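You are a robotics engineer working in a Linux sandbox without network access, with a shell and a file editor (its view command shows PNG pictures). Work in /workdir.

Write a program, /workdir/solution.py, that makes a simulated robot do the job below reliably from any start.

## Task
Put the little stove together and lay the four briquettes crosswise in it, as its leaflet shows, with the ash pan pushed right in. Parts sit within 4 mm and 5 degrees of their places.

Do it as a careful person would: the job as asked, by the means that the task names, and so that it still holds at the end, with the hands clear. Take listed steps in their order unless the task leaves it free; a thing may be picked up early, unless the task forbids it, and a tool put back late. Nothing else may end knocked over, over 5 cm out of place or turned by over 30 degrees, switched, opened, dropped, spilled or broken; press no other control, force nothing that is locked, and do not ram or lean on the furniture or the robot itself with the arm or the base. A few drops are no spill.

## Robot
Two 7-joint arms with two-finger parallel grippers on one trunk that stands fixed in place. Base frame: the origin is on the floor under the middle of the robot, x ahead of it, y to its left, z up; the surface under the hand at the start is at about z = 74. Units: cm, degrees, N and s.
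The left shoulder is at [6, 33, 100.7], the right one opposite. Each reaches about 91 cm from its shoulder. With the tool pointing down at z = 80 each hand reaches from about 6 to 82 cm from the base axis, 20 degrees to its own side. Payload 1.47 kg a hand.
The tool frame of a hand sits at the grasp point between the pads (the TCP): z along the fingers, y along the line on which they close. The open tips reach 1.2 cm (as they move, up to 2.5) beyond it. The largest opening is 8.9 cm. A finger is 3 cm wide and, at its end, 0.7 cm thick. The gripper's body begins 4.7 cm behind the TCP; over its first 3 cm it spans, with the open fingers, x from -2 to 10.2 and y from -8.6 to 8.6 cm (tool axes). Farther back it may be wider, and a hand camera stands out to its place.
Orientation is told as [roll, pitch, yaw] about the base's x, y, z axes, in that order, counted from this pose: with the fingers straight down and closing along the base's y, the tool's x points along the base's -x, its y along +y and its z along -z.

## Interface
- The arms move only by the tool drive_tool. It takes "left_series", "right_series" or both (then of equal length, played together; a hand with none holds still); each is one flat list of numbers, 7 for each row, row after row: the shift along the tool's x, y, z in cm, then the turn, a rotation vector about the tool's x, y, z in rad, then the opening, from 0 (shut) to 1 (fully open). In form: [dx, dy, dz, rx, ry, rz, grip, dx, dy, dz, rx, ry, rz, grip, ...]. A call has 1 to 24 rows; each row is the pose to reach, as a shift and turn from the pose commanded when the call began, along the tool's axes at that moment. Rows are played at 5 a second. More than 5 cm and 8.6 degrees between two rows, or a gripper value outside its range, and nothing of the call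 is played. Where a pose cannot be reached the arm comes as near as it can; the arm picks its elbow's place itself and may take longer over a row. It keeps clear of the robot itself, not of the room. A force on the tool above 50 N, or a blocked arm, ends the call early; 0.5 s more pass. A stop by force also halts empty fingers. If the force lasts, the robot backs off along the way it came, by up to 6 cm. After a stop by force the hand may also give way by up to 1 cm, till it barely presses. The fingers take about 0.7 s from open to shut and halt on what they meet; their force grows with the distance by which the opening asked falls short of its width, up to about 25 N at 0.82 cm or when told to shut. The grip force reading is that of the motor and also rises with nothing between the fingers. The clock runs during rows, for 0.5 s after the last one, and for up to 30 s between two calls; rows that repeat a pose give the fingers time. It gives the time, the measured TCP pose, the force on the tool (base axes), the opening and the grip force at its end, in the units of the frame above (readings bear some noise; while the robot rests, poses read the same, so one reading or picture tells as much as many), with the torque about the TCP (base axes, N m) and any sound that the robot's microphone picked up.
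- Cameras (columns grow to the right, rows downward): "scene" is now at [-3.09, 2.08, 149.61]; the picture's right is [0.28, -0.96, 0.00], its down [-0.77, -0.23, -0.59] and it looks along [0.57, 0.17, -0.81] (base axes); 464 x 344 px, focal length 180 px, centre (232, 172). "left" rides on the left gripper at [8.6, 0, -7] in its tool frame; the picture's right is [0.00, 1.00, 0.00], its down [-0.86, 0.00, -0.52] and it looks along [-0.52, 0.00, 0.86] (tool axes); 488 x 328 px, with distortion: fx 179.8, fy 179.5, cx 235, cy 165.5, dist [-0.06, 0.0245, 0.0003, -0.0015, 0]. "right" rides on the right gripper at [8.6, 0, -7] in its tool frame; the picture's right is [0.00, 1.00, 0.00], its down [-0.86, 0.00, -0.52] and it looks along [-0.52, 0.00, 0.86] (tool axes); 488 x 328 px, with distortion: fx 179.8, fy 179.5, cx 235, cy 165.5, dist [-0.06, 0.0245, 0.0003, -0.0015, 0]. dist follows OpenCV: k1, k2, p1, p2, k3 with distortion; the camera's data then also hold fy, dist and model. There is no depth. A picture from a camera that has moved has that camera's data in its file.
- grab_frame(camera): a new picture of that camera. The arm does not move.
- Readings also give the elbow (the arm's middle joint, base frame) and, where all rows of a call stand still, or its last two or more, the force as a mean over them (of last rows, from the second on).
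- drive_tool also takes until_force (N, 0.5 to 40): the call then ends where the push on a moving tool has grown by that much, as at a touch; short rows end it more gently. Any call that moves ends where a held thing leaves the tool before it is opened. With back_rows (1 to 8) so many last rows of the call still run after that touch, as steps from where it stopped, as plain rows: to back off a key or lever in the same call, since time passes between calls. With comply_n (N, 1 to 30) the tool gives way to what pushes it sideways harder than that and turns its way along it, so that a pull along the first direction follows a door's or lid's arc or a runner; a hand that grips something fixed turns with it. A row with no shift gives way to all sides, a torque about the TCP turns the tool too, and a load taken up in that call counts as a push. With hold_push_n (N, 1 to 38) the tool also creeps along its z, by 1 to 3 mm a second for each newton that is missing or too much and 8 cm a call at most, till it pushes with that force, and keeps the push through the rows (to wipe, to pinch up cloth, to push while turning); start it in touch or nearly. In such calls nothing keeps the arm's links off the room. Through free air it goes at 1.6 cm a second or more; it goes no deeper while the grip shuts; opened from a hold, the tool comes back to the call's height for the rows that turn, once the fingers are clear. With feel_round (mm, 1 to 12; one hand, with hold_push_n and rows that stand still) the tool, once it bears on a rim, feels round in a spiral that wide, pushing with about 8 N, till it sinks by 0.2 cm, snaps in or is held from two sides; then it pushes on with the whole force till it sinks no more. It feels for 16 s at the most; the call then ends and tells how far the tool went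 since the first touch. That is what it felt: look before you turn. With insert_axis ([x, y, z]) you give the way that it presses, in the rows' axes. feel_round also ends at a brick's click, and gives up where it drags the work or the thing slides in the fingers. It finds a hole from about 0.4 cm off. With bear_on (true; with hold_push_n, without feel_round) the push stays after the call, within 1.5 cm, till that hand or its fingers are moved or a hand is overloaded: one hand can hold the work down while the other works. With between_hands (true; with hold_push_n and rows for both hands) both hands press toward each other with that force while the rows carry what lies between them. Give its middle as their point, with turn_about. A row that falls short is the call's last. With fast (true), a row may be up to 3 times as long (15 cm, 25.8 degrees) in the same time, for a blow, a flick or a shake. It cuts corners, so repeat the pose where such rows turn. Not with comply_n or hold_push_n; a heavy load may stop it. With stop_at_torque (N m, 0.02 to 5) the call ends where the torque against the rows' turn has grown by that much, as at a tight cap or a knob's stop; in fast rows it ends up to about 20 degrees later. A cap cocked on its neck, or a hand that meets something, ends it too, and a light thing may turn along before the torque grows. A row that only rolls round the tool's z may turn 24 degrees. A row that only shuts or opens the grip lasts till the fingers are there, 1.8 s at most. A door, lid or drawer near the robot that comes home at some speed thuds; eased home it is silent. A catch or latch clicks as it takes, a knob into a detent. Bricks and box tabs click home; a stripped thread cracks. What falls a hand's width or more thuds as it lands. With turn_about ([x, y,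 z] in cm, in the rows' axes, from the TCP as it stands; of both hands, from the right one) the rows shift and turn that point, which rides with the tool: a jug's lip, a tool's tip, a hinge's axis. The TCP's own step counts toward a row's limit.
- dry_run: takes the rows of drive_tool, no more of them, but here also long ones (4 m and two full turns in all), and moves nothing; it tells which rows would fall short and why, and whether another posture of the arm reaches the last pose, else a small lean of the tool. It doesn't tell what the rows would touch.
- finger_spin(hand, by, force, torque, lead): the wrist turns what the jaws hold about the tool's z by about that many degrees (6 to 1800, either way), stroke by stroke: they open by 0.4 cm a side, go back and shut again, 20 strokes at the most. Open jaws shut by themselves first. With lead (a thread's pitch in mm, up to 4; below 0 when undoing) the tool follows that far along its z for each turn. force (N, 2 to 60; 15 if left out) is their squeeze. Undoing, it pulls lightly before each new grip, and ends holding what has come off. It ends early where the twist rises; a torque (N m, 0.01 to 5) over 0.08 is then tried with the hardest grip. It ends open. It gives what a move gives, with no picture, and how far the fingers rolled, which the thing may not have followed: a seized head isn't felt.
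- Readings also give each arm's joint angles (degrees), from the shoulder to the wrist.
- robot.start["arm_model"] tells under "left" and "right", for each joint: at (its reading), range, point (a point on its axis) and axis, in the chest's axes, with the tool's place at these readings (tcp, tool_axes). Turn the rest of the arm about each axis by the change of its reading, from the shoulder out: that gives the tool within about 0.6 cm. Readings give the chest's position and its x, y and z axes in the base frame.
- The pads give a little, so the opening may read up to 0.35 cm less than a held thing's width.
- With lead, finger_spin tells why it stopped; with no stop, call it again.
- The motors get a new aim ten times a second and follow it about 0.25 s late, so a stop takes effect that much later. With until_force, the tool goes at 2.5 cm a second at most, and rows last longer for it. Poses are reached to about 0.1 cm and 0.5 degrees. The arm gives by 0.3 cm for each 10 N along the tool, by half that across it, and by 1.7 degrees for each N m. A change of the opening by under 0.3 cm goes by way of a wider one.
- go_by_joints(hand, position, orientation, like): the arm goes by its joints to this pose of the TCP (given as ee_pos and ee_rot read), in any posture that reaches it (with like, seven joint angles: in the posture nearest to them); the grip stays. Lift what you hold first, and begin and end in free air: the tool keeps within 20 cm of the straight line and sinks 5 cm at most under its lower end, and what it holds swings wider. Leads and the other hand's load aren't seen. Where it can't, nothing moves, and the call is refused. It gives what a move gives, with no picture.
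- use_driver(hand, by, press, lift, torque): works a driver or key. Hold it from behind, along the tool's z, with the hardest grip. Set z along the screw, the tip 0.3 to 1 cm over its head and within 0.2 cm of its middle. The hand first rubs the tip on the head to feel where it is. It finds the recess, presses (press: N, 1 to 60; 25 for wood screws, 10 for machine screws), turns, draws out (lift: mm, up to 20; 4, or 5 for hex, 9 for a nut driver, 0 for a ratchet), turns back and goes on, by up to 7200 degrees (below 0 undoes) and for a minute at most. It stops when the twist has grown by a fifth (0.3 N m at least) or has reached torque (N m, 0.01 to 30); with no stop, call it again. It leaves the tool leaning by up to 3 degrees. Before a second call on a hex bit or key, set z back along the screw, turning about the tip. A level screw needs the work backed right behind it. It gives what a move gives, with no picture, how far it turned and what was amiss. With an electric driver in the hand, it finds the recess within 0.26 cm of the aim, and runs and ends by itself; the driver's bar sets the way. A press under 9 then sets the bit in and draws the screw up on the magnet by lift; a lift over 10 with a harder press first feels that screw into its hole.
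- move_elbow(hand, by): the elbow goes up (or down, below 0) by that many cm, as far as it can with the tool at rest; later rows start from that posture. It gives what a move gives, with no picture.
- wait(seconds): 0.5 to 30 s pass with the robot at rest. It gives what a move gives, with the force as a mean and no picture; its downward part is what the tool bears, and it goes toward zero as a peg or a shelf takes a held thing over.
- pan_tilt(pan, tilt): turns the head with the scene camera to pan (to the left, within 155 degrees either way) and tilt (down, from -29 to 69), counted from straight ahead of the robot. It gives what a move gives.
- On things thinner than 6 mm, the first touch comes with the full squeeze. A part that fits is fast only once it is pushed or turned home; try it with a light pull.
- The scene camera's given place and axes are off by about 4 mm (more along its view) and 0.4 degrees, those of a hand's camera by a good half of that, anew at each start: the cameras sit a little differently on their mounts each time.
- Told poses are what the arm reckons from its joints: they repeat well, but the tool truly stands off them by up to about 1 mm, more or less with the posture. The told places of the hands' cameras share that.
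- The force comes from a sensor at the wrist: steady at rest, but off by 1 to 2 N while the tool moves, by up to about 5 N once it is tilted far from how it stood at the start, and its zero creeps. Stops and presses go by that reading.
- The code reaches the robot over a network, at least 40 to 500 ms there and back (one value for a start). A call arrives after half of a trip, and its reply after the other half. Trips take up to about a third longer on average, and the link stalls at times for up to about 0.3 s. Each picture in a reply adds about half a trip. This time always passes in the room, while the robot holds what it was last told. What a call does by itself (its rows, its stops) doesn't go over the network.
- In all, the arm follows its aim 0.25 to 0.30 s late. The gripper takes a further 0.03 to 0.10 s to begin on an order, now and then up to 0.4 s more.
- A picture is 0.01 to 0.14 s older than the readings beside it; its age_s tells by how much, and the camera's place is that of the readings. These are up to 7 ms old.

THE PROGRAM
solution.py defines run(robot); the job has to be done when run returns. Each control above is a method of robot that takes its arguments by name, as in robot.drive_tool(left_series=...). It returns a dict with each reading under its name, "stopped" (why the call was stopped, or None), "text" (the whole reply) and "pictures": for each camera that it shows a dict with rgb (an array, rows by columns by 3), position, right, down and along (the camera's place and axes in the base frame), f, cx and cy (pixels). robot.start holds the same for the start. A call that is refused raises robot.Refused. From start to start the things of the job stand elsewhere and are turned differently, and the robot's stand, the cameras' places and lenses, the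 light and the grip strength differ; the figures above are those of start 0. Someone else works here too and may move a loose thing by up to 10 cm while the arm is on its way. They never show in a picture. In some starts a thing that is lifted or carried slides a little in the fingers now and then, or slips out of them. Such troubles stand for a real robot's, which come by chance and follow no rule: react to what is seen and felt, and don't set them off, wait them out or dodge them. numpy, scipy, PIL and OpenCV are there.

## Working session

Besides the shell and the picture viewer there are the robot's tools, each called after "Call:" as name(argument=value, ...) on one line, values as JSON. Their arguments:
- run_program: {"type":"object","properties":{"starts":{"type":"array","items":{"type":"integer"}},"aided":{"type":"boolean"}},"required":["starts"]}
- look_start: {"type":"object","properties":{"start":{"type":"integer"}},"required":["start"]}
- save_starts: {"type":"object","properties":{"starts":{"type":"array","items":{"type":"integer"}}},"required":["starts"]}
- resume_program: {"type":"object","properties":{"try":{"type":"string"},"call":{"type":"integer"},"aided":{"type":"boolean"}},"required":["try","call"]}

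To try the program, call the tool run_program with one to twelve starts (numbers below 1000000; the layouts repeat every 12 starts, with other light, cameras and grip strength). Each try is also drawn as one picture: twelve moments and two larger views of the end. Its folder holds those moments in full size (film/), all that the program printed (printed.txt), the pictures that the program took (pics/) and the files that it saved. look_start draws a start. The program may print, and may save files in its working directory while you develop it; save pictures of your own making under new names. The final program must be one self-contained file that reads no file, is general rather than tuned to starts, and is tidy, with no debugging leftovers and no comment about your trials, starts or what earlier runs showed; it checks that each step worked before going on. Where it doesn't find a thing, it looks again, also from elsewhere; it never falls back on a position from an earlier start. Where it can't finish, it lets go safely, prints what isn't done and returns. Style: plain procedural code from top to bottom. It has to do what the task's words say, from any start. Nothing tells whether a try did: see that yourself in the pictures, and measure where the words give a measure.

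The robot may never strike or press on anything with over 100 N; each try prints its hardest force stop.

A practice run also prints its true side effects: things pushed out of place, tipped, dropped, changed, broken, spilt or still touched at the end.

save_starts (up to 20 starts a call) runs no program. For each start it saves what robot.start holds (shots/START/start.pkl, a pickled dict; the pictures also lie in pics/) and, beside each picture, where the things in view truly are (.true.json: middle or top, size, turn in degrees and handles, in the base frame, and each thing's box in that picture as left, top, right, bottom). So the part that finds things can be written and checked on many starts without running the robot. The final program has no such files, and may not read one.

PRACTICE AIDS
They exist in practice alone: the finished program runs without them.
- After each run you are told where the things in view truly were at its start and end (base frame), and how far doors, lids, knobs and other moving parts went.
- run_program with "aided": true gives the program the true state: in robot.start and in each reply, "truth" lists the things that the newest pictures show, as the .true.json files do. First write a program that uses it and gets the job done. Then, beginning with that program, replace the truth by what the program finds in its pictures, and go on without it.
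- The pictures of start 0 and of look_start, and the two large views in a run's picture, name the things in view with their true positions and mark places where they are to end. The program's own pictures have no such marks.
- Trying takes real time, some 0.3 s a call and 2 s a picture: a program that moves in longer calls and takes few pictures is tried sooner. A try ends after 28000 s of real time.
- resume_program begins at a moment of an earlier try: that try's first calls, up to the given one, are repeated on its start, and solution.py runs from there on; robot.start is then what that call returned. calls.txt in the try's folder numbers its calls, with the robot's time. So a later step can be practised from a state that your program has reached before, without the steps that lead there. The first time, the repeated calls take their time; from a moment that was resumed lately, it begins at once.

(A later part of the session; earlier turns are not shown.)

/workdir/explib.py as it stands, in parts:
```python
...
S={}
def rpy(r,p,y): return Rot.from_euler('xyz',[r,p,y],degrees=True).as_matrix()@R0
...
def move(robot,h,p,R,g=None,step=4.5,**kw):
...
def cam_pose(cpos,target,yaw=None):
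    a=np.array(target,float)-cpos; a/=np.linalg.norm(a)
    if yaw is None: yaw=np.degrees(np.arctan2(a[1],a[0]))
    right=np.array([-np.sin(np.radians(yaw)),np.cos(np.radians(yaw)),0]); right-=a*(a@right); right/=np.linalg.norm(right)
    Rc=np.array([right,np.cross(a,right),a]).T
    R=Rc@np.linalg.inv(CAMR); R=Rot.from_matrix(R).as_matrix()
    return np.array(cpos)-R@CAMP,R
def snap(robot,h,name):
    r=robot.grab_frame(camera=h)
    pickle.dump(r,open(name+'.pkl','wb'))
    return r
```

Call:
run_program(starts=[3])

```text
start 3: the program ran to its end; ended at 16 s after 16 calls; force stops 0; side effects: none; picture: runs/003_start3/film.png
truly, at the start (base frame, cm): stove frame middle [66.2, 2.8, 81.5], turned -89.0 degrees; ash pan middle [39.3, 14.8, 75.8], turned -48.0 degrees; grate middle [50.9, 39.8, 74.8], turned 165.0 degrees; test briquette middle [72.0, -9.3, 75.7], turned 0.0 degrees; test briquette middle [72.9, -14.9, 75.7], turned 175.0 degrees; test briquette middle [75.6, -20.7, 75.7], turned 2.0 degrees; test briquette middle [71.4, -27.6, 75.7], turned -170.0 degrees; narrow clay tile middle [64.7, 25.3, 79.0], turned -67.0 degrees; narrow clay tile middle [67.8, 26.7, 79.0], turned -67.0 degrees; wide clay tile middle [70.9, 28.0, 79.0], turned -67.0 degrees; wide clay tile middle [74.1, 29.4, 79.0], turned -67.0 degrees; pot rest middle [42.6, -8.4, 75.0], turned 93.0 degrees; pot rest middle [58.2, -16.8, 75.0], turned -161.0 degrees; wrapped briquette middle [42.0, 68.7, 75.9], turned 4.0 degrees; address label middle [59.5, 80.5, 81.5], turned -90.0 degrees; wrapped briquette middle [42.0, 76.1, 75.9], turned 2.0 degrees
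truly, at the end (base frame, cm): stove frame middle [66.2, 2.8, 81.5], turned -89.0 degrees; ash pan middle [39.3, 14.8, 75.8], turned -48.0 degrees; grate middle [50.9, 39.8, 74.8], turned 165.0 degrees; test briquette middle [72.0, -9.3, 75.7], turned 0.0 degrees; test briquette middle [72.9, -14.9, 75.7], turned 175.0 degrees; test briquette middle [75.6, -20.7, 75.7], turned 2.0 degrees; test briquette middle [71.4, -27.6, 75.7], turned -170.0 degrees; narrow clay tile middle [64.7, 25.3, 79.0], turned -67.0 degrees; narrow clay tile middle [67.8, 26.7, 79.0], turned -67.0 degrees; wide clay tile middle [70.9, 28.0, 79.0], turned -67.0 degrees; wide clay tile middle [74.1, 29.4, 79.0], turned -67.0 degrees; pot rest middle [42.6, -8.4, 75.0], turned 93.0 degrees; pot rest middle [58.2, -16.8, 75.0], turned -161.0 degrees; wrapped briquette middle [42.0, 68.7, 75.9], turned 4.0 degrees; address label middle [59.5, 80.5, 81.5], turned -90.0 degrees; wrapped briquette middle [42.0, 76.1, 75.9], turned 2.0 degrees
right at [ 54.99 -15.01 108.01] [-0.2, 0.1, 0.1] err [-0.01 -0.01  0.01] 0.2 [76.4, 19.4, -68.7, 86.8, 17.9, 86.3, -172.5]
time_s: 1.4
left_ee_pos: [45.49, 66.29, 105.57]
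left_ee_rot: [0.1, 0.0, 0.0]
left_wrist_force: [-0.1, 0.5, 0.3]
left_torque: [-0.05, -0.01, 0.0]
left_opening: 8.89
left_gripper_force: 0.2
left_joint angles: [-25.9, 7.5, -15.4, 93.6, 1.9, 79.0, 138.5]
left_elbow: [13.3, 38.1, 129.1]
right_ee_pos: [54.99, -15.01, 108.01]
right_ee_rot: [-0.2, 0.1, 0.1]
right_wrist_force: [0.1, -0.1, 0.2]
right_torque: [0.02, 0.01, 0.0]
right_opening: 8.89
right_gripper_force: 0.0
right_joint angles: [76.4, 19.4, -68.7, 86.8, 17.9, 86.3, -172.5]
right_elbow: [13.49, -22.91, 127.73]
right joints allow a turn about the tool's z of: [360.0, 0.0]
chest position: [0.0, -0.0, 100.69]
chest axes: [[1.0, 0.0001, 0.0], [-0.0001, 1.0, 0.0], [0.0, 0.0, 1.0]]
head pan, tilt: [9.5, 52.3]
dict_keys(['stopped', 'text', 'time_s', 'left_ee_pos', 'left_ee_rot', 'left_wrist_force', 'left_torque', 'left_opening', 'left_gripper_force', 'left_joint angles', 'left_elbow', 'right_ee_pos', 'right_ee_rot', 'right_wrist_force', 'right_torque', 'right_opening', 'right_gripper_force', 'right_joint angles', 'right_elbow', "right joints allow a turn about the tool's z of", 'chest position', 'chest axes', 'head pan, tilt', 'pictures']) dict_keys([])
right at [ 73.     3.01 105.22] [-0.1, -35.2, -0.1] err [-0.06  0.01 -0.  ] 0.2 [63.6, 50.8, -58.9, 61.4, 30.9, 53.5, -161.3]
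taken
dict_keys(['stopped', 'text', 'taken', 'pictures'])
right at [ 76.32   6.52 105.61] [0.2, -37.2, -0.1] err [-6.76 -7.48 -0.85] 4.3 [42.8, 63.9, -42.9, 23.1, 20.7, 65.4, -150.2]
right at [ 76.53   6.35 105.61] [0.3, -37.4, 0.0] err [-6.55  3.35 -0.85] 4.1 [42.5, 63.5, -41.5, 23.5, 19.3, 64.8, -150.3]
right at [ 83.02  -7.94 106.49] [0.0, -41.6, -0.1] err [-0.06  0.06  0.03] 0.1 [41.4, 52.4, -44.2, 51.1, 25.7, 45.7, -168.0]
right at [80.71 -8.03 97.28] [-0.1, -24.4, -0.1] err [-0.01 -0.03  0.11] 0.2 [33.0, 60.6, -36.5, 37.6, 25.7, 64.0, -166.8]
right at [80.7  -6.35 97.26] [-0.2, -24.4, -0.1] err [-0.02 -9.35  0.09] 0.3 [28.1, 68.5, -35.5, 20.3, 25.5, 71.3, -162.5]
right at [80.6  -6.01 97.28] [-0.1, -24.5, -0.1] err [ -0.12 -20.01   0.11] 0.2 [28.7, 68.0, -35.3, 21.2, 25.2, 70.9, -162.3]
right at [ 60.05 -15.14 107.78] [0.2, 0.0, 0.2] err [ 0.05 -0.14 -0.22] 0.3 [45.7, 23.0, -37.5, 73.4, 14.0, 88.1, -170.3]
```

```bash
cd /workdir; ls -R runs/003_start3; cat runs/003_start3/calls.txt; python3 - <<'E'
import cv2,glob
for i,f in enumerate(sorted(glob.glob('runs/003_start3/pics/*right.png'))):
    im=cv2.imread(f); im=cv2.rotate(im,cv2.ROTATE_180)
    cv2.imwrite(f'pics/l{i}.png',cv2.resize(im,None,fx=3,fy=3,interpolation=cv2.INTER_CUBIC)); print(i,f)
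E
```

```text
runs/003_start3:
a.pkl
b.pkl
calls.txt
film
film.png
pics
printed.txt
solution.py

runs/003_start3/film:
00_0s.png
01_0s.png
02_6s.png
03_6s.png
04_6s.png
05_6s.png
06_11s.png
07_11s.png
08_11s.png
09_11s.png
10_16s.png
11_16s.png

runs/003_start3/pics:
000_left.json
000_left.png
000_right.json
000_right.png
000_scene.json
000_scene.png
003_right.json
003_right.png
005_right.json
005_right.png
008_right.json
008_right.png
010_right.json
010_right.png
012_right.json
012_right.png
015_right.json
015_right.png
017_right.json
017_right.png
1 1.4 s drive_tool
2 3.4 s drive_tool
3 3.4 s grab_frame
4 4.7 s drive_tool
5 4.8 s grab_frame
6 5.7 s drive_tool
7 5.8 s grab_frame
8 8.1 s drive_tool
9 8.3 s grab_frame
10 10.3 s drive_tool
11 10.4 s grab_frame
12 11.4 s drive_tool
13 11.5 s grab_frame
14 12.6 s drive_tool
15 12.7 s grab_frame
16 15.5 s drive_tool
0 runs/003_start3/pics/000_right.png
1 runs/003_start3/pics/003_right.png
2 runs/003_start3/pics/005_right.png
3 runs/003_start3/pics/008_right.png
4 runs/003_start3/pics/010_right.png
5 runs/003_start3/pics/012_right.png
6 runs/003_start3/pics/015_right.png
7 runs/003_start3/pics/017_right.png
```

View /workdir/runs/003_start3/film.png

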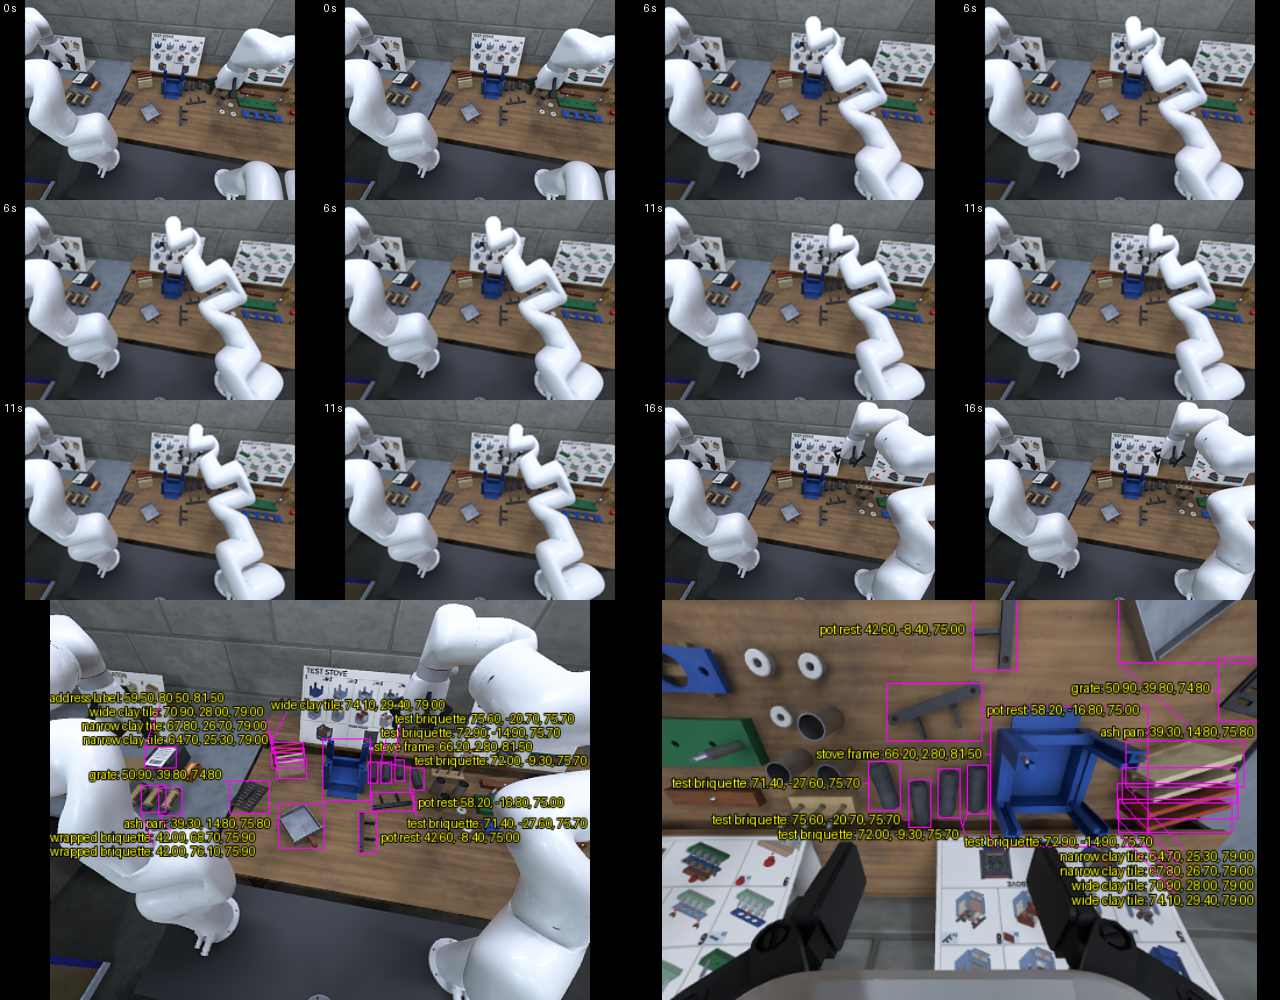

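View /workdir/pics/l1.png

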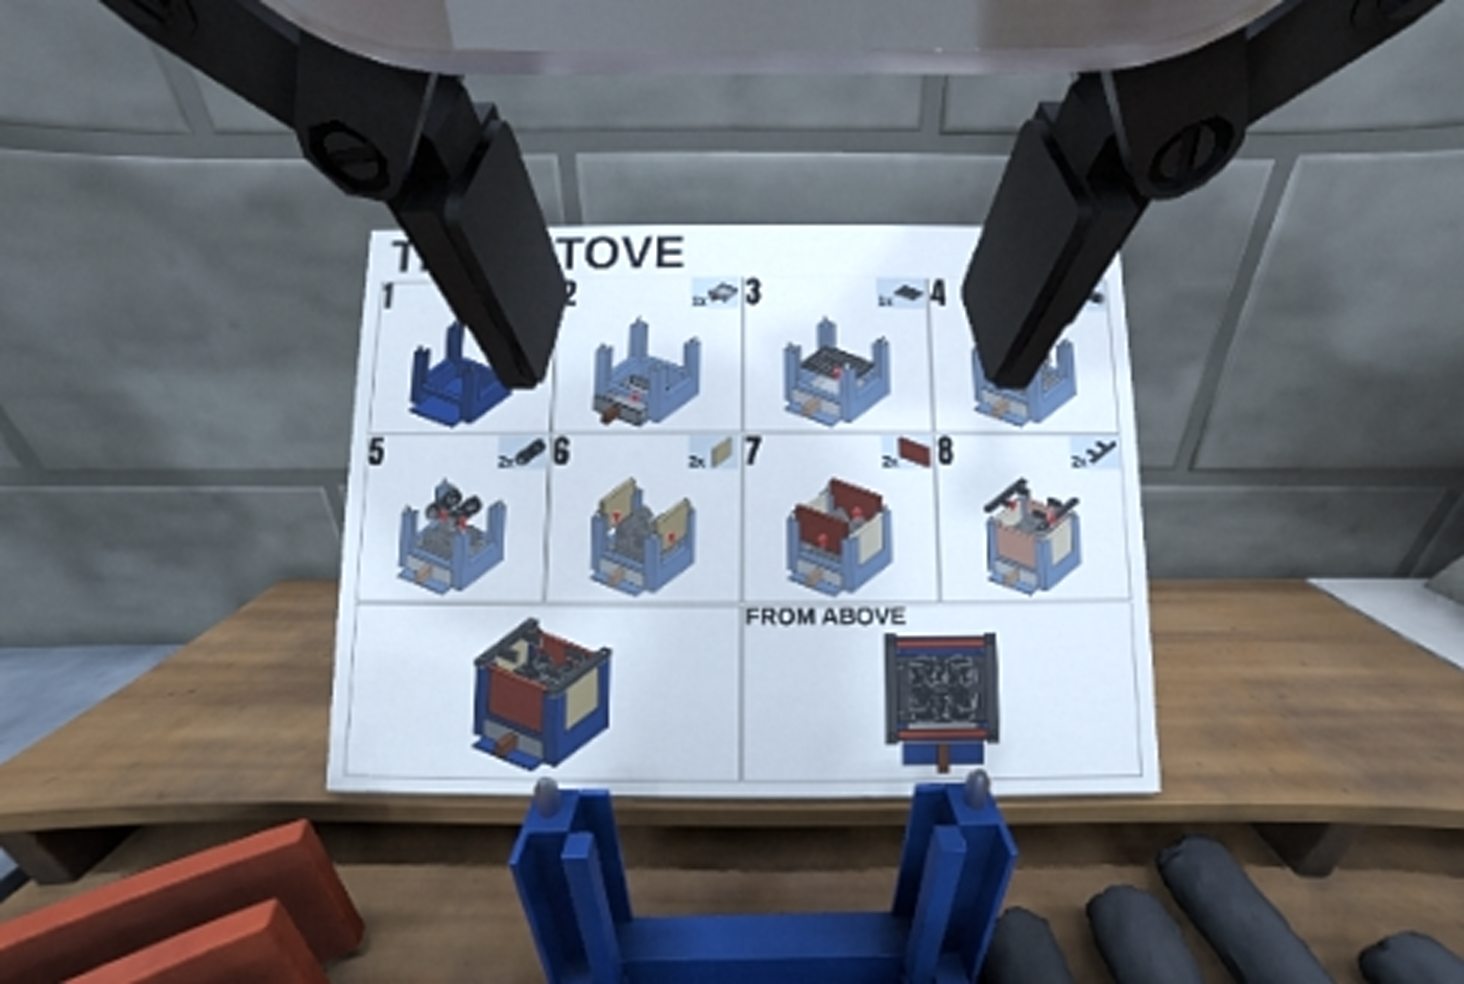

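View /workdir/pics/l4.png

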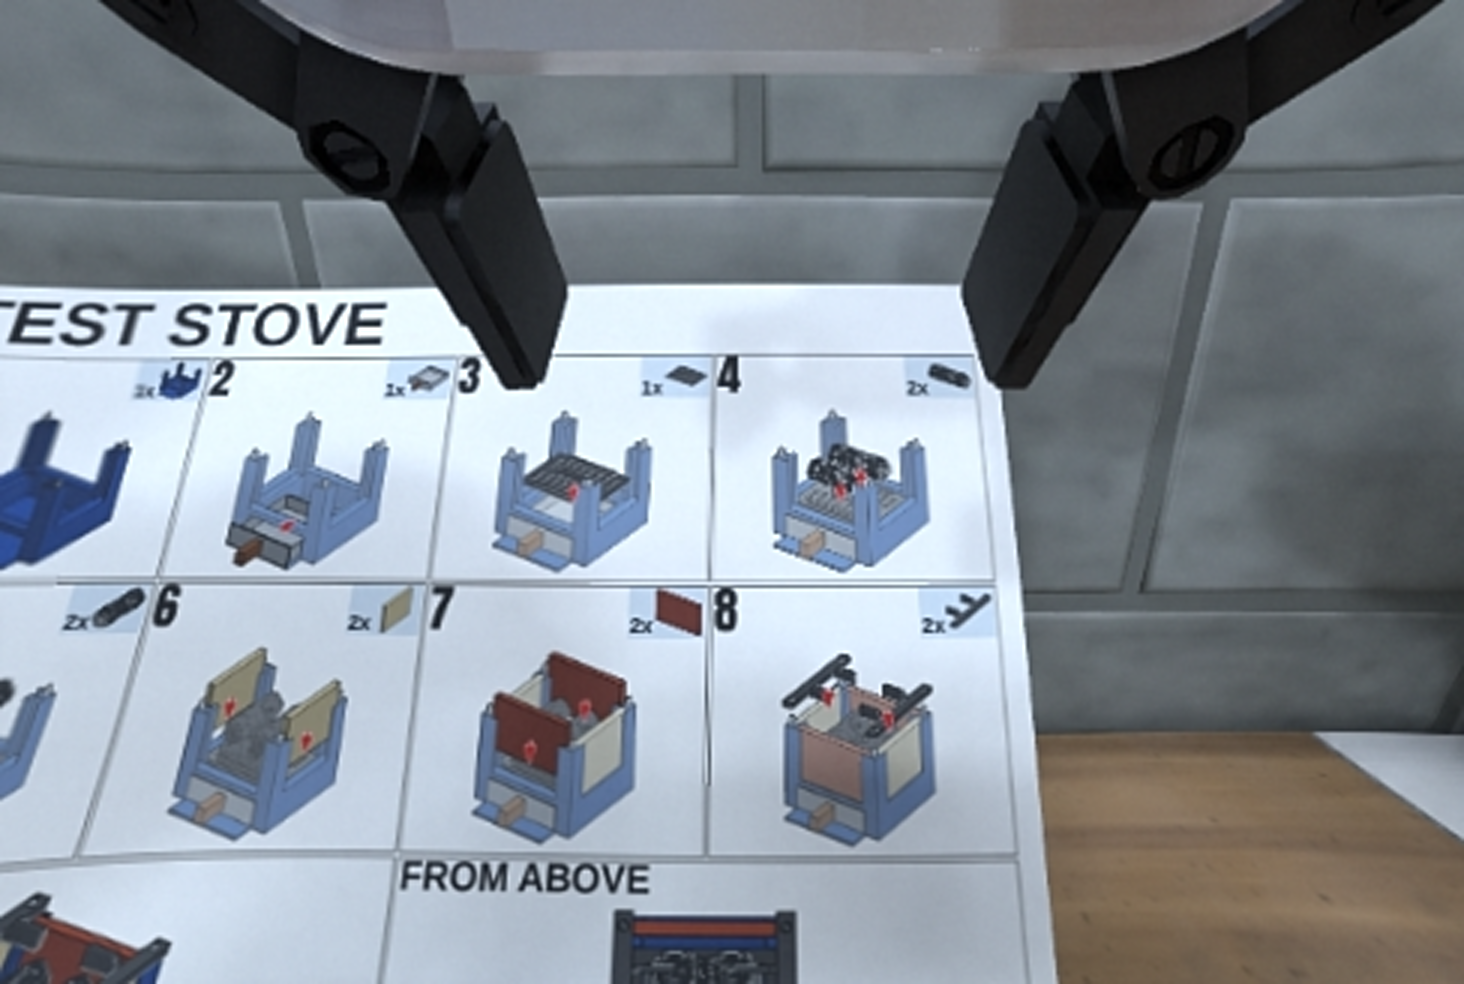

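View /workdir/pics/l6.png

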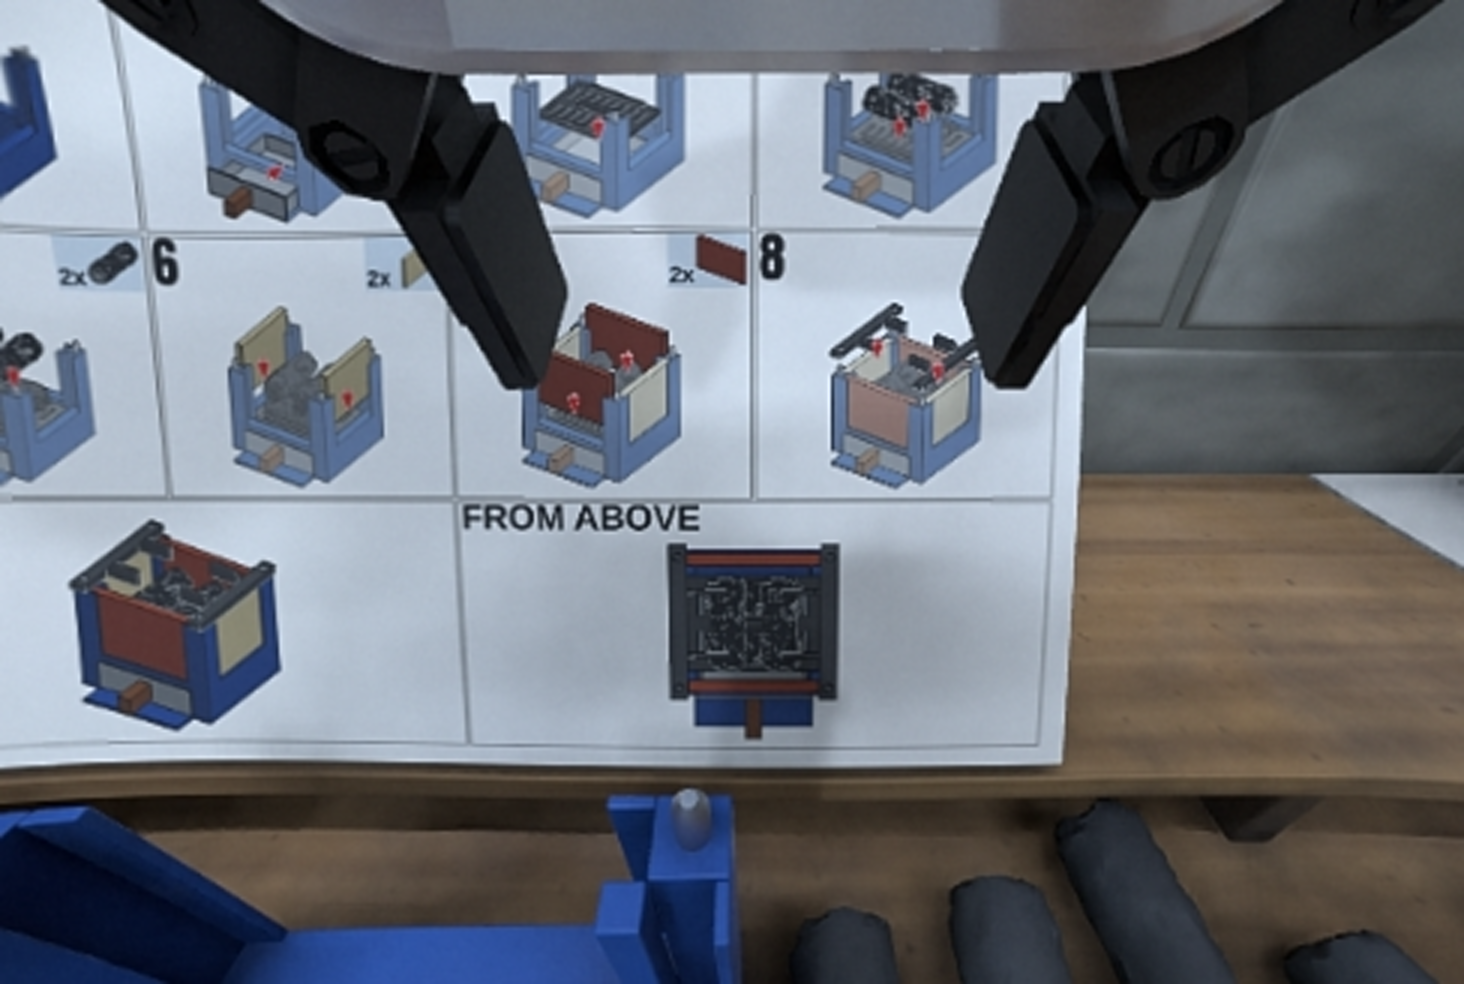

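```bash
cd /workdir; cat > exp2.py <<'E'
def run(robot):
    S['r']=robot.start
    h='right'
    k=[0]
    def view(h,c,t,yaw=None):
        p,R=cam_pose(np.array(c,float),t,yaw); move(robot,h,p,R); k[0]+=1; snap(robot,h,'v%02d'%k[0])
    move(robot,h,[55,-15,108],rpy(0,0,0))
    view(h,[72,-12,104],[90,-12,97],0)
    view(h,[77,-12,104],[92,-12,99],0)
    view(h,[77,-20,104],[92,-20,99],0)
    view(h,[74,-5,99],[90,-5,93],0)
    view(h,[74,-18,95],[88,-18,85],0)
    view(h,[73,-4,95],[88,-4,85],0)
    move(robot,h,[60,-15,108],rpy(0,0,0))
    # frame
    F=np.array([50.8,-11.9,82])
    view(h,F+[0,0,24],F,0)
    view(h,F+[-6,6,22],F+[-6,6,0],0)
    view(h,F+[-6,-6,22],F+[-6,-6,0],0)
    view(h,F+[7,-6,22],F+[7,-6,0],0)
    view(h,F+[7,6,22],F+[7,6,0],0)
    view(h,F+[-14,0,18],F,0)
    view(h,F+[-20,0,10],F,0)
    view(h,F+[-14,-14,16],F,45)
    view(h,F+[-5,-20,16],F,75)
    view(h,F+[-6,-23,6],F,75)
    view(h,F+[-6,-23,20],F,75)
    P=np.array([59.6,-33,75])
    view(h,P+[0,0,25],P,0)
    view(h,P+[0,0,15],P,0)
    view(h,P+[-10,0,12],P,0)
    view(h,P+[-10,10,14],P,-45)
    view(h,[70,-30,92],[72,-30,75],0)
    move(robot,h,[45,-35,108],rpy(0,0,0))
    h='left'
    move(robot,h,[50,30,108],rpy(0,0,0))
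    G=np.array([53.8,28,75]);A=np.array([54.7,7,76])
    view(h,G+[0,0,16],G,0)
    view(h,G+[-10,0,11],G,0)
    view(h,G+[-8,10,10],G,-50)
    view(h,G+[-8,10,25],G,-50)
    view(h,A+[0,3,24],A,0)
    view(h,A+[-16,3,14],A,0)
    view(h,A+[-8,16,14],A,-65)
    view(h,A+[-8,16,26],A,-65)
    T=np.array([72,19.5,79])
    view(h,T+[0,0,20],T,0)
    view(h,T+[-18,0,10],T,0)
    view(h,T+[-12,14,14],T,-50)
    view(h,T+[0,18,12],T,-90)
    view(h,T+[0,18,26],T,-90)
E
cat explib.py exp2.py > solution.py
```

```text
(no output)
```

Call:
run_program(starts=[8])

```text
start 8: the program ran to its end; ended at 80 s after 74 calls; force stops 0; side effects: none; picture: runs/004_start8/film.png
truly, at the start (base frame, cm): stove frame middle [50.8, -11.9, 81.5], turned -15.0 degrees; ash pan middle [54.7, 7.0, 75.8], turned -90.0 degrees; grate middle [53.8, 28.0, 74.8], turned 145.0 degrees; test briquette middle [72.0, -24.3, 75.7], turned 0.0 degrees; test briquette middle [72.0, -30.1, 75.7], turned -180.0 degrees; test briquette middle [72.0, -35.9, 75.7], turned 0.0 degrees; test briquette middle [72.0, -41.7, 75.7], turned -180.0 degrees; narrow clay tile middle [66.9, 19.5, 79.0], turned -90.0 degrees; narrow clay tile middle [70.3, 19.5, 79.0], turned -90.0 degrees; wide clay tile middle [73.7, 19.5, 79.0], turned -90.0 degrees; wide clay tile middle [77.1, 19.5, 79.0], turned -90.0 degrees; pot rest middle [71.4, -9.2, 75.0], turned -176.0 degrees; pot rest middle [59.6, -33.0, 75.0], turned -180.0 degrees; wrapped briquette middle [42.0, 53.7, 75.9], turned 4.0 degrees; wrapped briquette middle [42.0, 61.1, 75.9], turned 2.0 degrees; address label middle [59.5, 65.5, 81.5], turned -90.0 degrees
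truly, at the end (base frame, cm): stove frame middle [50.8, -11.9, 81.5], turned -15.0 degrees; ash pan middle [54.7, 7.0, 75.8], turned -90.0 degrees; grate middle [53.8, 28.0, 74.8], turned 145.0 degrees; test briquette middle [72.0, -24.3, 75.7], turned 0.0 degrees; test briquette middle [72.0, -30.1, 75.7], turned -180.0 degrees; test briquette middle [72.0, -35.9, 75.7], turned 0.0 degrees; test briquette middle [72.0, -41.7, 75.7], turned -180.0 degrees; narrow clay tile middle [66.9, 19.5, 79.0], turned -90.0 degrees; narrow clay tile middle [70.3, 19.5, 79.0], turned -90.0 degrees; wide clay tile middle [73.7, 19.5, 79.0], turned -90.0 degrees; wide clay tile middle [77.1, 19.5, 79.0], turned -90.0 degrees; pot rest middle [71.4, -9.2, 75.0], turned -176.0 degrees; pot rest middle [59.6, -33.0, 75.0], turned -180.0 degrees; slotted block middle [72.0, 19.5, 75.3], turned -90.0 degrees; press pipe middle [58.5, -50.5, 77.7], turned -90.0 degrees; firelighter box middle [58.0, 53.5, 75.5], turned -2.0 degrees
175.4]
right at [ 62.96 -32.83  89.62] [0.5, 30.4, 1.4] err [-0.38  0.17  0.06] 1.4 [164.1, -79.0, -83.0, 29.5, -81.1, 132.3, -162.5]
right at [ 63.39 -32.91  79.61] [0.4, 31.3, 0.3] err [0.05 0.09 0.05] 0.4 [158.9, -88.3, -84.9, 38.7, -81.7, 124.0, -158.8]
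right at [ 59.1  -33.06  81.39] [-0.3, -8.9, -0.4] err [-0.06 -0.06  0.01] 0.6 [112.5, -98.4, -79.1, 116.4, -99.7, 97.6, -133.1]
right at [ 56.7  -30.04  84.29] [0.3, -14.1, -45.0] err [-0.01  0.07 -0.03] 0.3 [118.1, -94.3, -76.2, 121.0, -100.9, 106.7, -79.9]
right at [ 70.64 -29.85  82.59] [-2.8, 15.7, -10.7] err [-4.3   0.15  0.52] 13.3 [169.4, -85.0, -81.1, 25.5, -91.4, 113.8, -153.6]
right at [ 45.01 -35.02 107.88] [-0.3, -0.3, -0.2] err [ 0.01 -0.02 -0.12] 0.5 [114.7, -82.5, -44.3, 108.5, -63.8, 129.4, -124.1]
left at [ 49.94  30.09 107.97] [0.1, 0.1, 0.1] err [-0.06  0.09 -0.03] 0.2 [-54.2, -12.7, 51.7, 106.3, 9.9, 81.9, 175.5]
left at [57.7  27.82 80.68] [0.1, 31.0, -0.2] err [ 0.16 -0.18  0.12] 0.3 [-144.8, -58.5, 129.9, 73.1, 35.7, 98.0, 163.8]
left at [53.51 27.99 80.71] [-0.1, -10.9, 0.0] err [-0.08 -0.01 -0.08] 0.3 [-105.5, -30.3, 113.3, 132.8, 51.0, 33.1, 150.3]
left at [52.41 29.8  81.55] [-0.5, -21.0, -50.5] err [-0.01 -0.01  0.02] 0.3 [-124.9, -15.5, 125.0, 136.2, 58.0, 34.2, 82.9]
left at [50.91 31.81 92.43] [-0.6, 3.8, -50.6] err [-0.    0.08  0.01] 0.4 [-103.8, -3.8, 105.5, 122.5, 1.3, 59.5, 130.4]
left at [58.26  9.51 89.74] [-8.5, 29.9, -5.7] err [-0.18  0.8   0.1 ] 1.6 [-136.6, -71.5, 100.8, 47.2, 74.2, 125.5, 175.4]
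left at [48.98  8.56 85.9 ] [-5.6, -17.8, -4.6] err [ 0.04  0.02 -0.11] 0.3 [-68.3, -82.4, 81.7, 131.0, 91.6, 77.5, 153.3]
left at [51.41 13.53 86.51] [1.0, -20.9, -64.4] err [ 0.06 -0.03 -0.  ] 0.2 [-83.5, -73.5, 81.6, 128.6, 92.8, 87.9, 81.9]
left at [50.59 15.01 95.6 ] [0.9, -3.4, -64.2] err [-0.06  0.1   0.08] 0.4 [-87.2, -72.5, 70.9, 112.8, 69.6, 98.9, 91.4]
left at [66.04 17.66 91.23] [-4.6, 18.0, -26.1] err [-9.7  -1.84  2.67] 27.8 [-155.8, -74.0, 98.4, 20.1, 73.7, 120.6, 157.4]
left at [64.9  19.51 87.14] [0.2, -29.8, -0.2] err [-0.04  0.01 -0.06] 0.2 [-95.1, -85.9, 85.4, 115.3, 100.3, 66.9, 146.1]
left at [66.82 25.45 89.67] [0.2, -21.6, -50.0] err [-0.05 -0.    0.  ] 0.3 [-119.0, -72.9, 85.8, 100.2, 94.1, 90.6, 90.3]
left at [72.05 26.78 88.29] [-0.2, -25.3, -89.6] err [ 0.05  0.04 -0.03] 0.4 [-147.2, -72.9, 96.2, 65.5, 93.9, 104.6, 61.5]
left at [71.97 28.51 98.61] [0.2, -3.6, -89.8] err [-0.03  0.03  0.06] 0.3 [-148.4, -69.1, 85.0, 49.3, 80.5, 108.2, 70.6]
```

```bash
cd /workdir; cat runs/004_start8/printed.txt | cut -c1-170; cat > mont.py <<'E'
import cv2,sys,pickle,numpy as np
def load(f):
    if f.endswith('.pkl'):
        d=pickle.load(open(f,'rb')); c=list(d['pictures'].values())[0]; return c['rgb'][...,::-1].copy()
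    return cv2.imread(f)
out=sys.argv[1]; cols=int(sys.argv[2]); sc=float(sys.argv[3]); fs=sys.argv[4:]
ims=[]
for f in fs:
    im=load(f)
    if im.shape[1]==488: im=cv2.rotate(im,cv2.ROTATE_180)
    im=(255*(im/255.)**0.75).astype(np.uint8)
    im=cv2.resize(im,None,fx=sc,fy=sc,interpolation=cv2.INTER_CUBIC)
    cv2.putText(im,f.split('/')[-1],(5,18),0,0.6,(0,255,255),2); ims.append(im)
H=max(i.shape[0] for i in ims);W=max(i.shape[1] for i in ims)
M=np.zeros((H*((len(ims)+cols-1)//cols),W*cols,3),np.uint8)
for i,im in enumerate(ims): M[i//cols*H:i//cols*H+im.shape[0],i%cols*W:i%cols*W+im.shape[1]]=im
cv2.imwrite(out,M)
E
R=runs/004_start8; python3 mont.py pics/a.png 2 2 $R/v0[2356].pkl; python3 mont.py pics/b.png 2 2 $R/v0[789].pkl $R/v10.pkl;  python3 mont.py pics/c.png 2 2 $R/v1[2456].pkl
```

```text
right at [ 55.01 -15.   108.07] [-0.1, 0.1, 0.1] err [0.01 0.   0.07] 0.2 [77.8, 20.7, -71.1, 86.7, 19.5, 86.7, -173.5]
right at [ 83.04 -12.16 103.9 ] [0.0, -37.8, -0.3] err [-0.04 -0.16  0.2 ] 0.4 [40.1, 50.9, -44.2, 56.5, 29.2, 45.7, -173.7]
right at [ 86.85 -11.99 104.06] [0.4, -39.7, -0.3] err [-1.24  0.01 -0.19] 0.8 [24.0, 67.1, -39.8, 21.0, 28.5, 57.2, -167.3]
right at [ 88.15 -19.99 104.18] [-0.4, -40.5, 0.4] err [ 0.06  0.01 -0.07] 0.3 [21.0, 55.8, -26.9, 41.8, 18.6, 45.5, -175.3]
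right at [85.08 -5.   98.85] [-0.1, -38.3, 0.1] err [-0.01 -0.    0.01] 0.1 [29.6, 66.6, -28.0, 28.3, 12.3, 51.7, -158.5]
right at [ 84.58 -17.98  91.99] [0.3, -23.5, -0.1] err [-0.09  0.02  0.01] 0.3 [19.0, 63.0, -20.2, 37.7, 15.3, 57.9, -172.3]
right at [ 84.17 -13.36  92.01] [0.1, -23.9, -0.1] err [ 0.41 -9.36 -0.31] 1.3 [19.2, 71.9, -19.9, 20.7, 13.5, 65.2, -166.4]
right at [ 60.06 -15.   107.91] [0.2, -0.1, 0.1] err [ 0.06  0.   -0.09] 0.2 [27.7, 19.9, -12.4, 73.3, 4.3, 87.1, -164.3]
right at [ 54.54 -11.96  95.68] [-0.1, 31.2, -0.1] err [-0.   -0.06  0.12] 0.1 [24.2, 41.2, -9.8, 60.0, 15.0, 109.4, -163.7]
right at [48.44 -5.86 93.5 ] [-0.1, 31.2, -0.1] err [-0.1   0.04 -0.06] 0.1 [31.1, 32.4, -7.3, 77.8, 16.2, 99.0, -157.5]
right at [ 48.52 -17.9   93.54] [0.1, 31.3, 0.0] err [-0.02  0.   -0.02] 0.2 [25.5, 23.7, -12.7, 91.0, 11.7, 96.6, -169.4]
right at [ 60.54 -17.98  93.6 ] [-0.1, 31.0, -0.1] err [-1.   -0.08  0.04] 0.2 [14.1, 62.7, -8.4, 25.2, 13.9, 122.8, -167.4]
right at [ 60.39 -17.01  93.55] [0.0, 30.9, 0.0] err [-1.150e+00 -1.111e+01 -1.000e-02] 0.2 [14.7, 63.5, -7.8, 23.9, 14.0, 123.1, -166.3]
right at [ 46.16 -11.92  93.95] [0.1, -6.9, 0.0] err [-0.   -0.02 -0.11] 0.2 [39.0, -5.6, -9.8, 129.4, -5.5, 50.1, -147.5]
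right at [ 41.84 -11.95  90.8 ] [0.1, -32.5, 0.2] err [ 0.03 -0.05  0.12] 0.3 [28.2, -18.3, 4.8, 155.1, -46.6, 21.4, -106.5]
right at [ 44.21 -18.41  94.32] [0.0, -19.6, 45.0] err [ 0.01  0.09 -0.03] 0.3 [81.2, -43.2, -60.4, 145.8, -42.6, 46.1, -175.3]
right at [ 46.58 -20.32  94.4 ] [0.5, -20.3, 61.9] err [-1.81  1.36 -0.16] 13.5 [113.7, -104.8, -60.0, 134.3, -80.8, 101.4, -175.4]
right at [ 46.49 -20.4   94.26] [0.5, -21.5, 62.4] err [-1.1   3.82  5.19] 26.4 [119.3, -115.6, -54.5, 135.0, -86.6, 111.1, -175.5]
right at [ 46.51 -20.42  94.36] [0.5, -21.3, 62.4] err [-0.93  4.42 -3.78] 12.9 [119.4, -115.3, -54.4, 134.8, -86.4, 111.2, -175.4]
right at [ 62.96 -32.83  89.62] [0.5, 30.4, 1.4] err [-0.38  0.17  0.06] 1.4 [164.1, -79.0, -83.0, 29.5, -81.1, 132.3, -162.5]
right at [ 63.39 -32.91  79.61] [0.4, 31.3, 0.3] err [0.05 0.09 0.05] 0.4 [158.9, -88.3, -84.9, 38.7, -81.7, 124.0, -158.8]
right at [ 59.1  -33.06  81.39] [-0.3, -8.9, -0.4] err [-0.06 -0.06  0.01] 0.6 [112.5, -98.4, -79.1, 116.4, -99.7, 97.6, -133.1]
right at [ 56.7  -30.04  84.29] [0.3, -14.1, -45.0] err [-0.01  0.07 -0.03] 0.3 [118.1, -94.3, -76.2, 121.0, -100.9, 106.7, -79.9]
right at [ 70.64 -29.85  82.59] [-2.8, 15.7, -10.7] err [-4.3   0.15  0.52] 13.3 [169.4, -85.0, -81.1, 25.5, -91.4, 113.8, -153.6]
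right at [ 45.01 -35.02 107.88] [-0.3, -0.3, -0.2] err [ 0.01 -0.02 -0.12] 0.5 [114.7, -82.5, -44.3, 108.5, -63.8, 129.4, -124.1]
left at [ 49.94  30.09 107.97] [0.1, 0.1, 0.1] err [-0.06  0.09 -0.03] 0.2 [-54.2, -12.7, 51.7, 106.3, 9.9, 81.9, 175.5]
left at [57.7  27.82 80.68] [0.1, 31.0, -0.2] err [ 0.16 -0.18  0.12] 0.3 [-144.8, -58.5, 129.9, 73.1, 35.7, 98.0, 163.8]
left at [53.51 27.99 80.71] [-0.1, -10.9, 0.0] err [-0.08 -0.01 -0.08] 0.3 [-105.5, -30.3, 113.3, 132.8, 51.0, 33.1, 150.3]
left at [52.41 29.8  81.55] [-0.5, -21.0, -50.5] err [-0.01 -0.01  0.02] 0.3 [-124.9, -15.5, 125.0, 136.2, 58.0, 34.2, 82.9]
left at [50.91 31.81 92.43] [-0.6, 3.8, -50.6] err [-0.    0.08  0.01] 0.4 [-103.8, -3.8, 105.5, 122.5, 1.3, 59.5, 130.4]
left at [58.26  9.51 89.74] [-8.5, 29.9, -5.7] err [-0.18  0.8   0.1 ] 1.6 [-136.6, -71.5, 100.8, 47.2, 74.2, 125.5, 175.4]
left at [48.98  8.56 85.9 ] [-5.6, -17.8, -4.6] err [ 0.04  0.02 -0.11] 0.3 [-68.3, -82.4, 81.7, 131.0, 91.6, 77.5, 153.3]
left at [51.41 13.53 86.51] [1.0, -20.9, -64.4] err [ 0.06 -0.03 -0.  ] 0.2 [-83.5, -73.5, 81.6, 128.6, 92.8, 87.9, 81.9]
left at [50.59 15.01 95.6 ] [0.9, -3.4, -64.2] err [-0.06  0.1   0.08] 0.4 [-87.2, -72.5, 70.9, 112.8, 69.6, 98.9, 91.4]
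left at [66.04 17.66 91.23] [-4.6, 18.0, -26.1] err [-9.7  -1.84  2.67] 27.8 [-155.8, -74.0, 98.4, 20.1, 73.7, 120.6, 157.4]
left at [64.9  19.51 87.14] [0.2, -29.8, -0.2] err [-0.04  0.01 -0.06] 0.2 [-95.1, -85.9, 85.4, 115.3, 100.3, 66.9, 146.1]
left at [66.82 25.45 89.67] [0.2, -21.6, -50.0] err [-0.05 -0.    0.  ] 0.3 [-119.0, -72.9, 85.8, 100.2, 94.1, 90.6, 90.3]
left at [72.05 26.78 88.29] [-0.2, -25.3, -89.6] err [ 0.05  0.04 -0.03] 0.4 [-147.2, -72.9, 96.2, 65.5, 93.9, 104.6, 61.5]
left at [71.97 28.51 98.61] [0.2, -3.6, -89.8] err [-0.03  0.03  0.06] 0.3 [-148.4, -69.1, 85.0, 49.3, 80.5, 108.2, 70.6]
```

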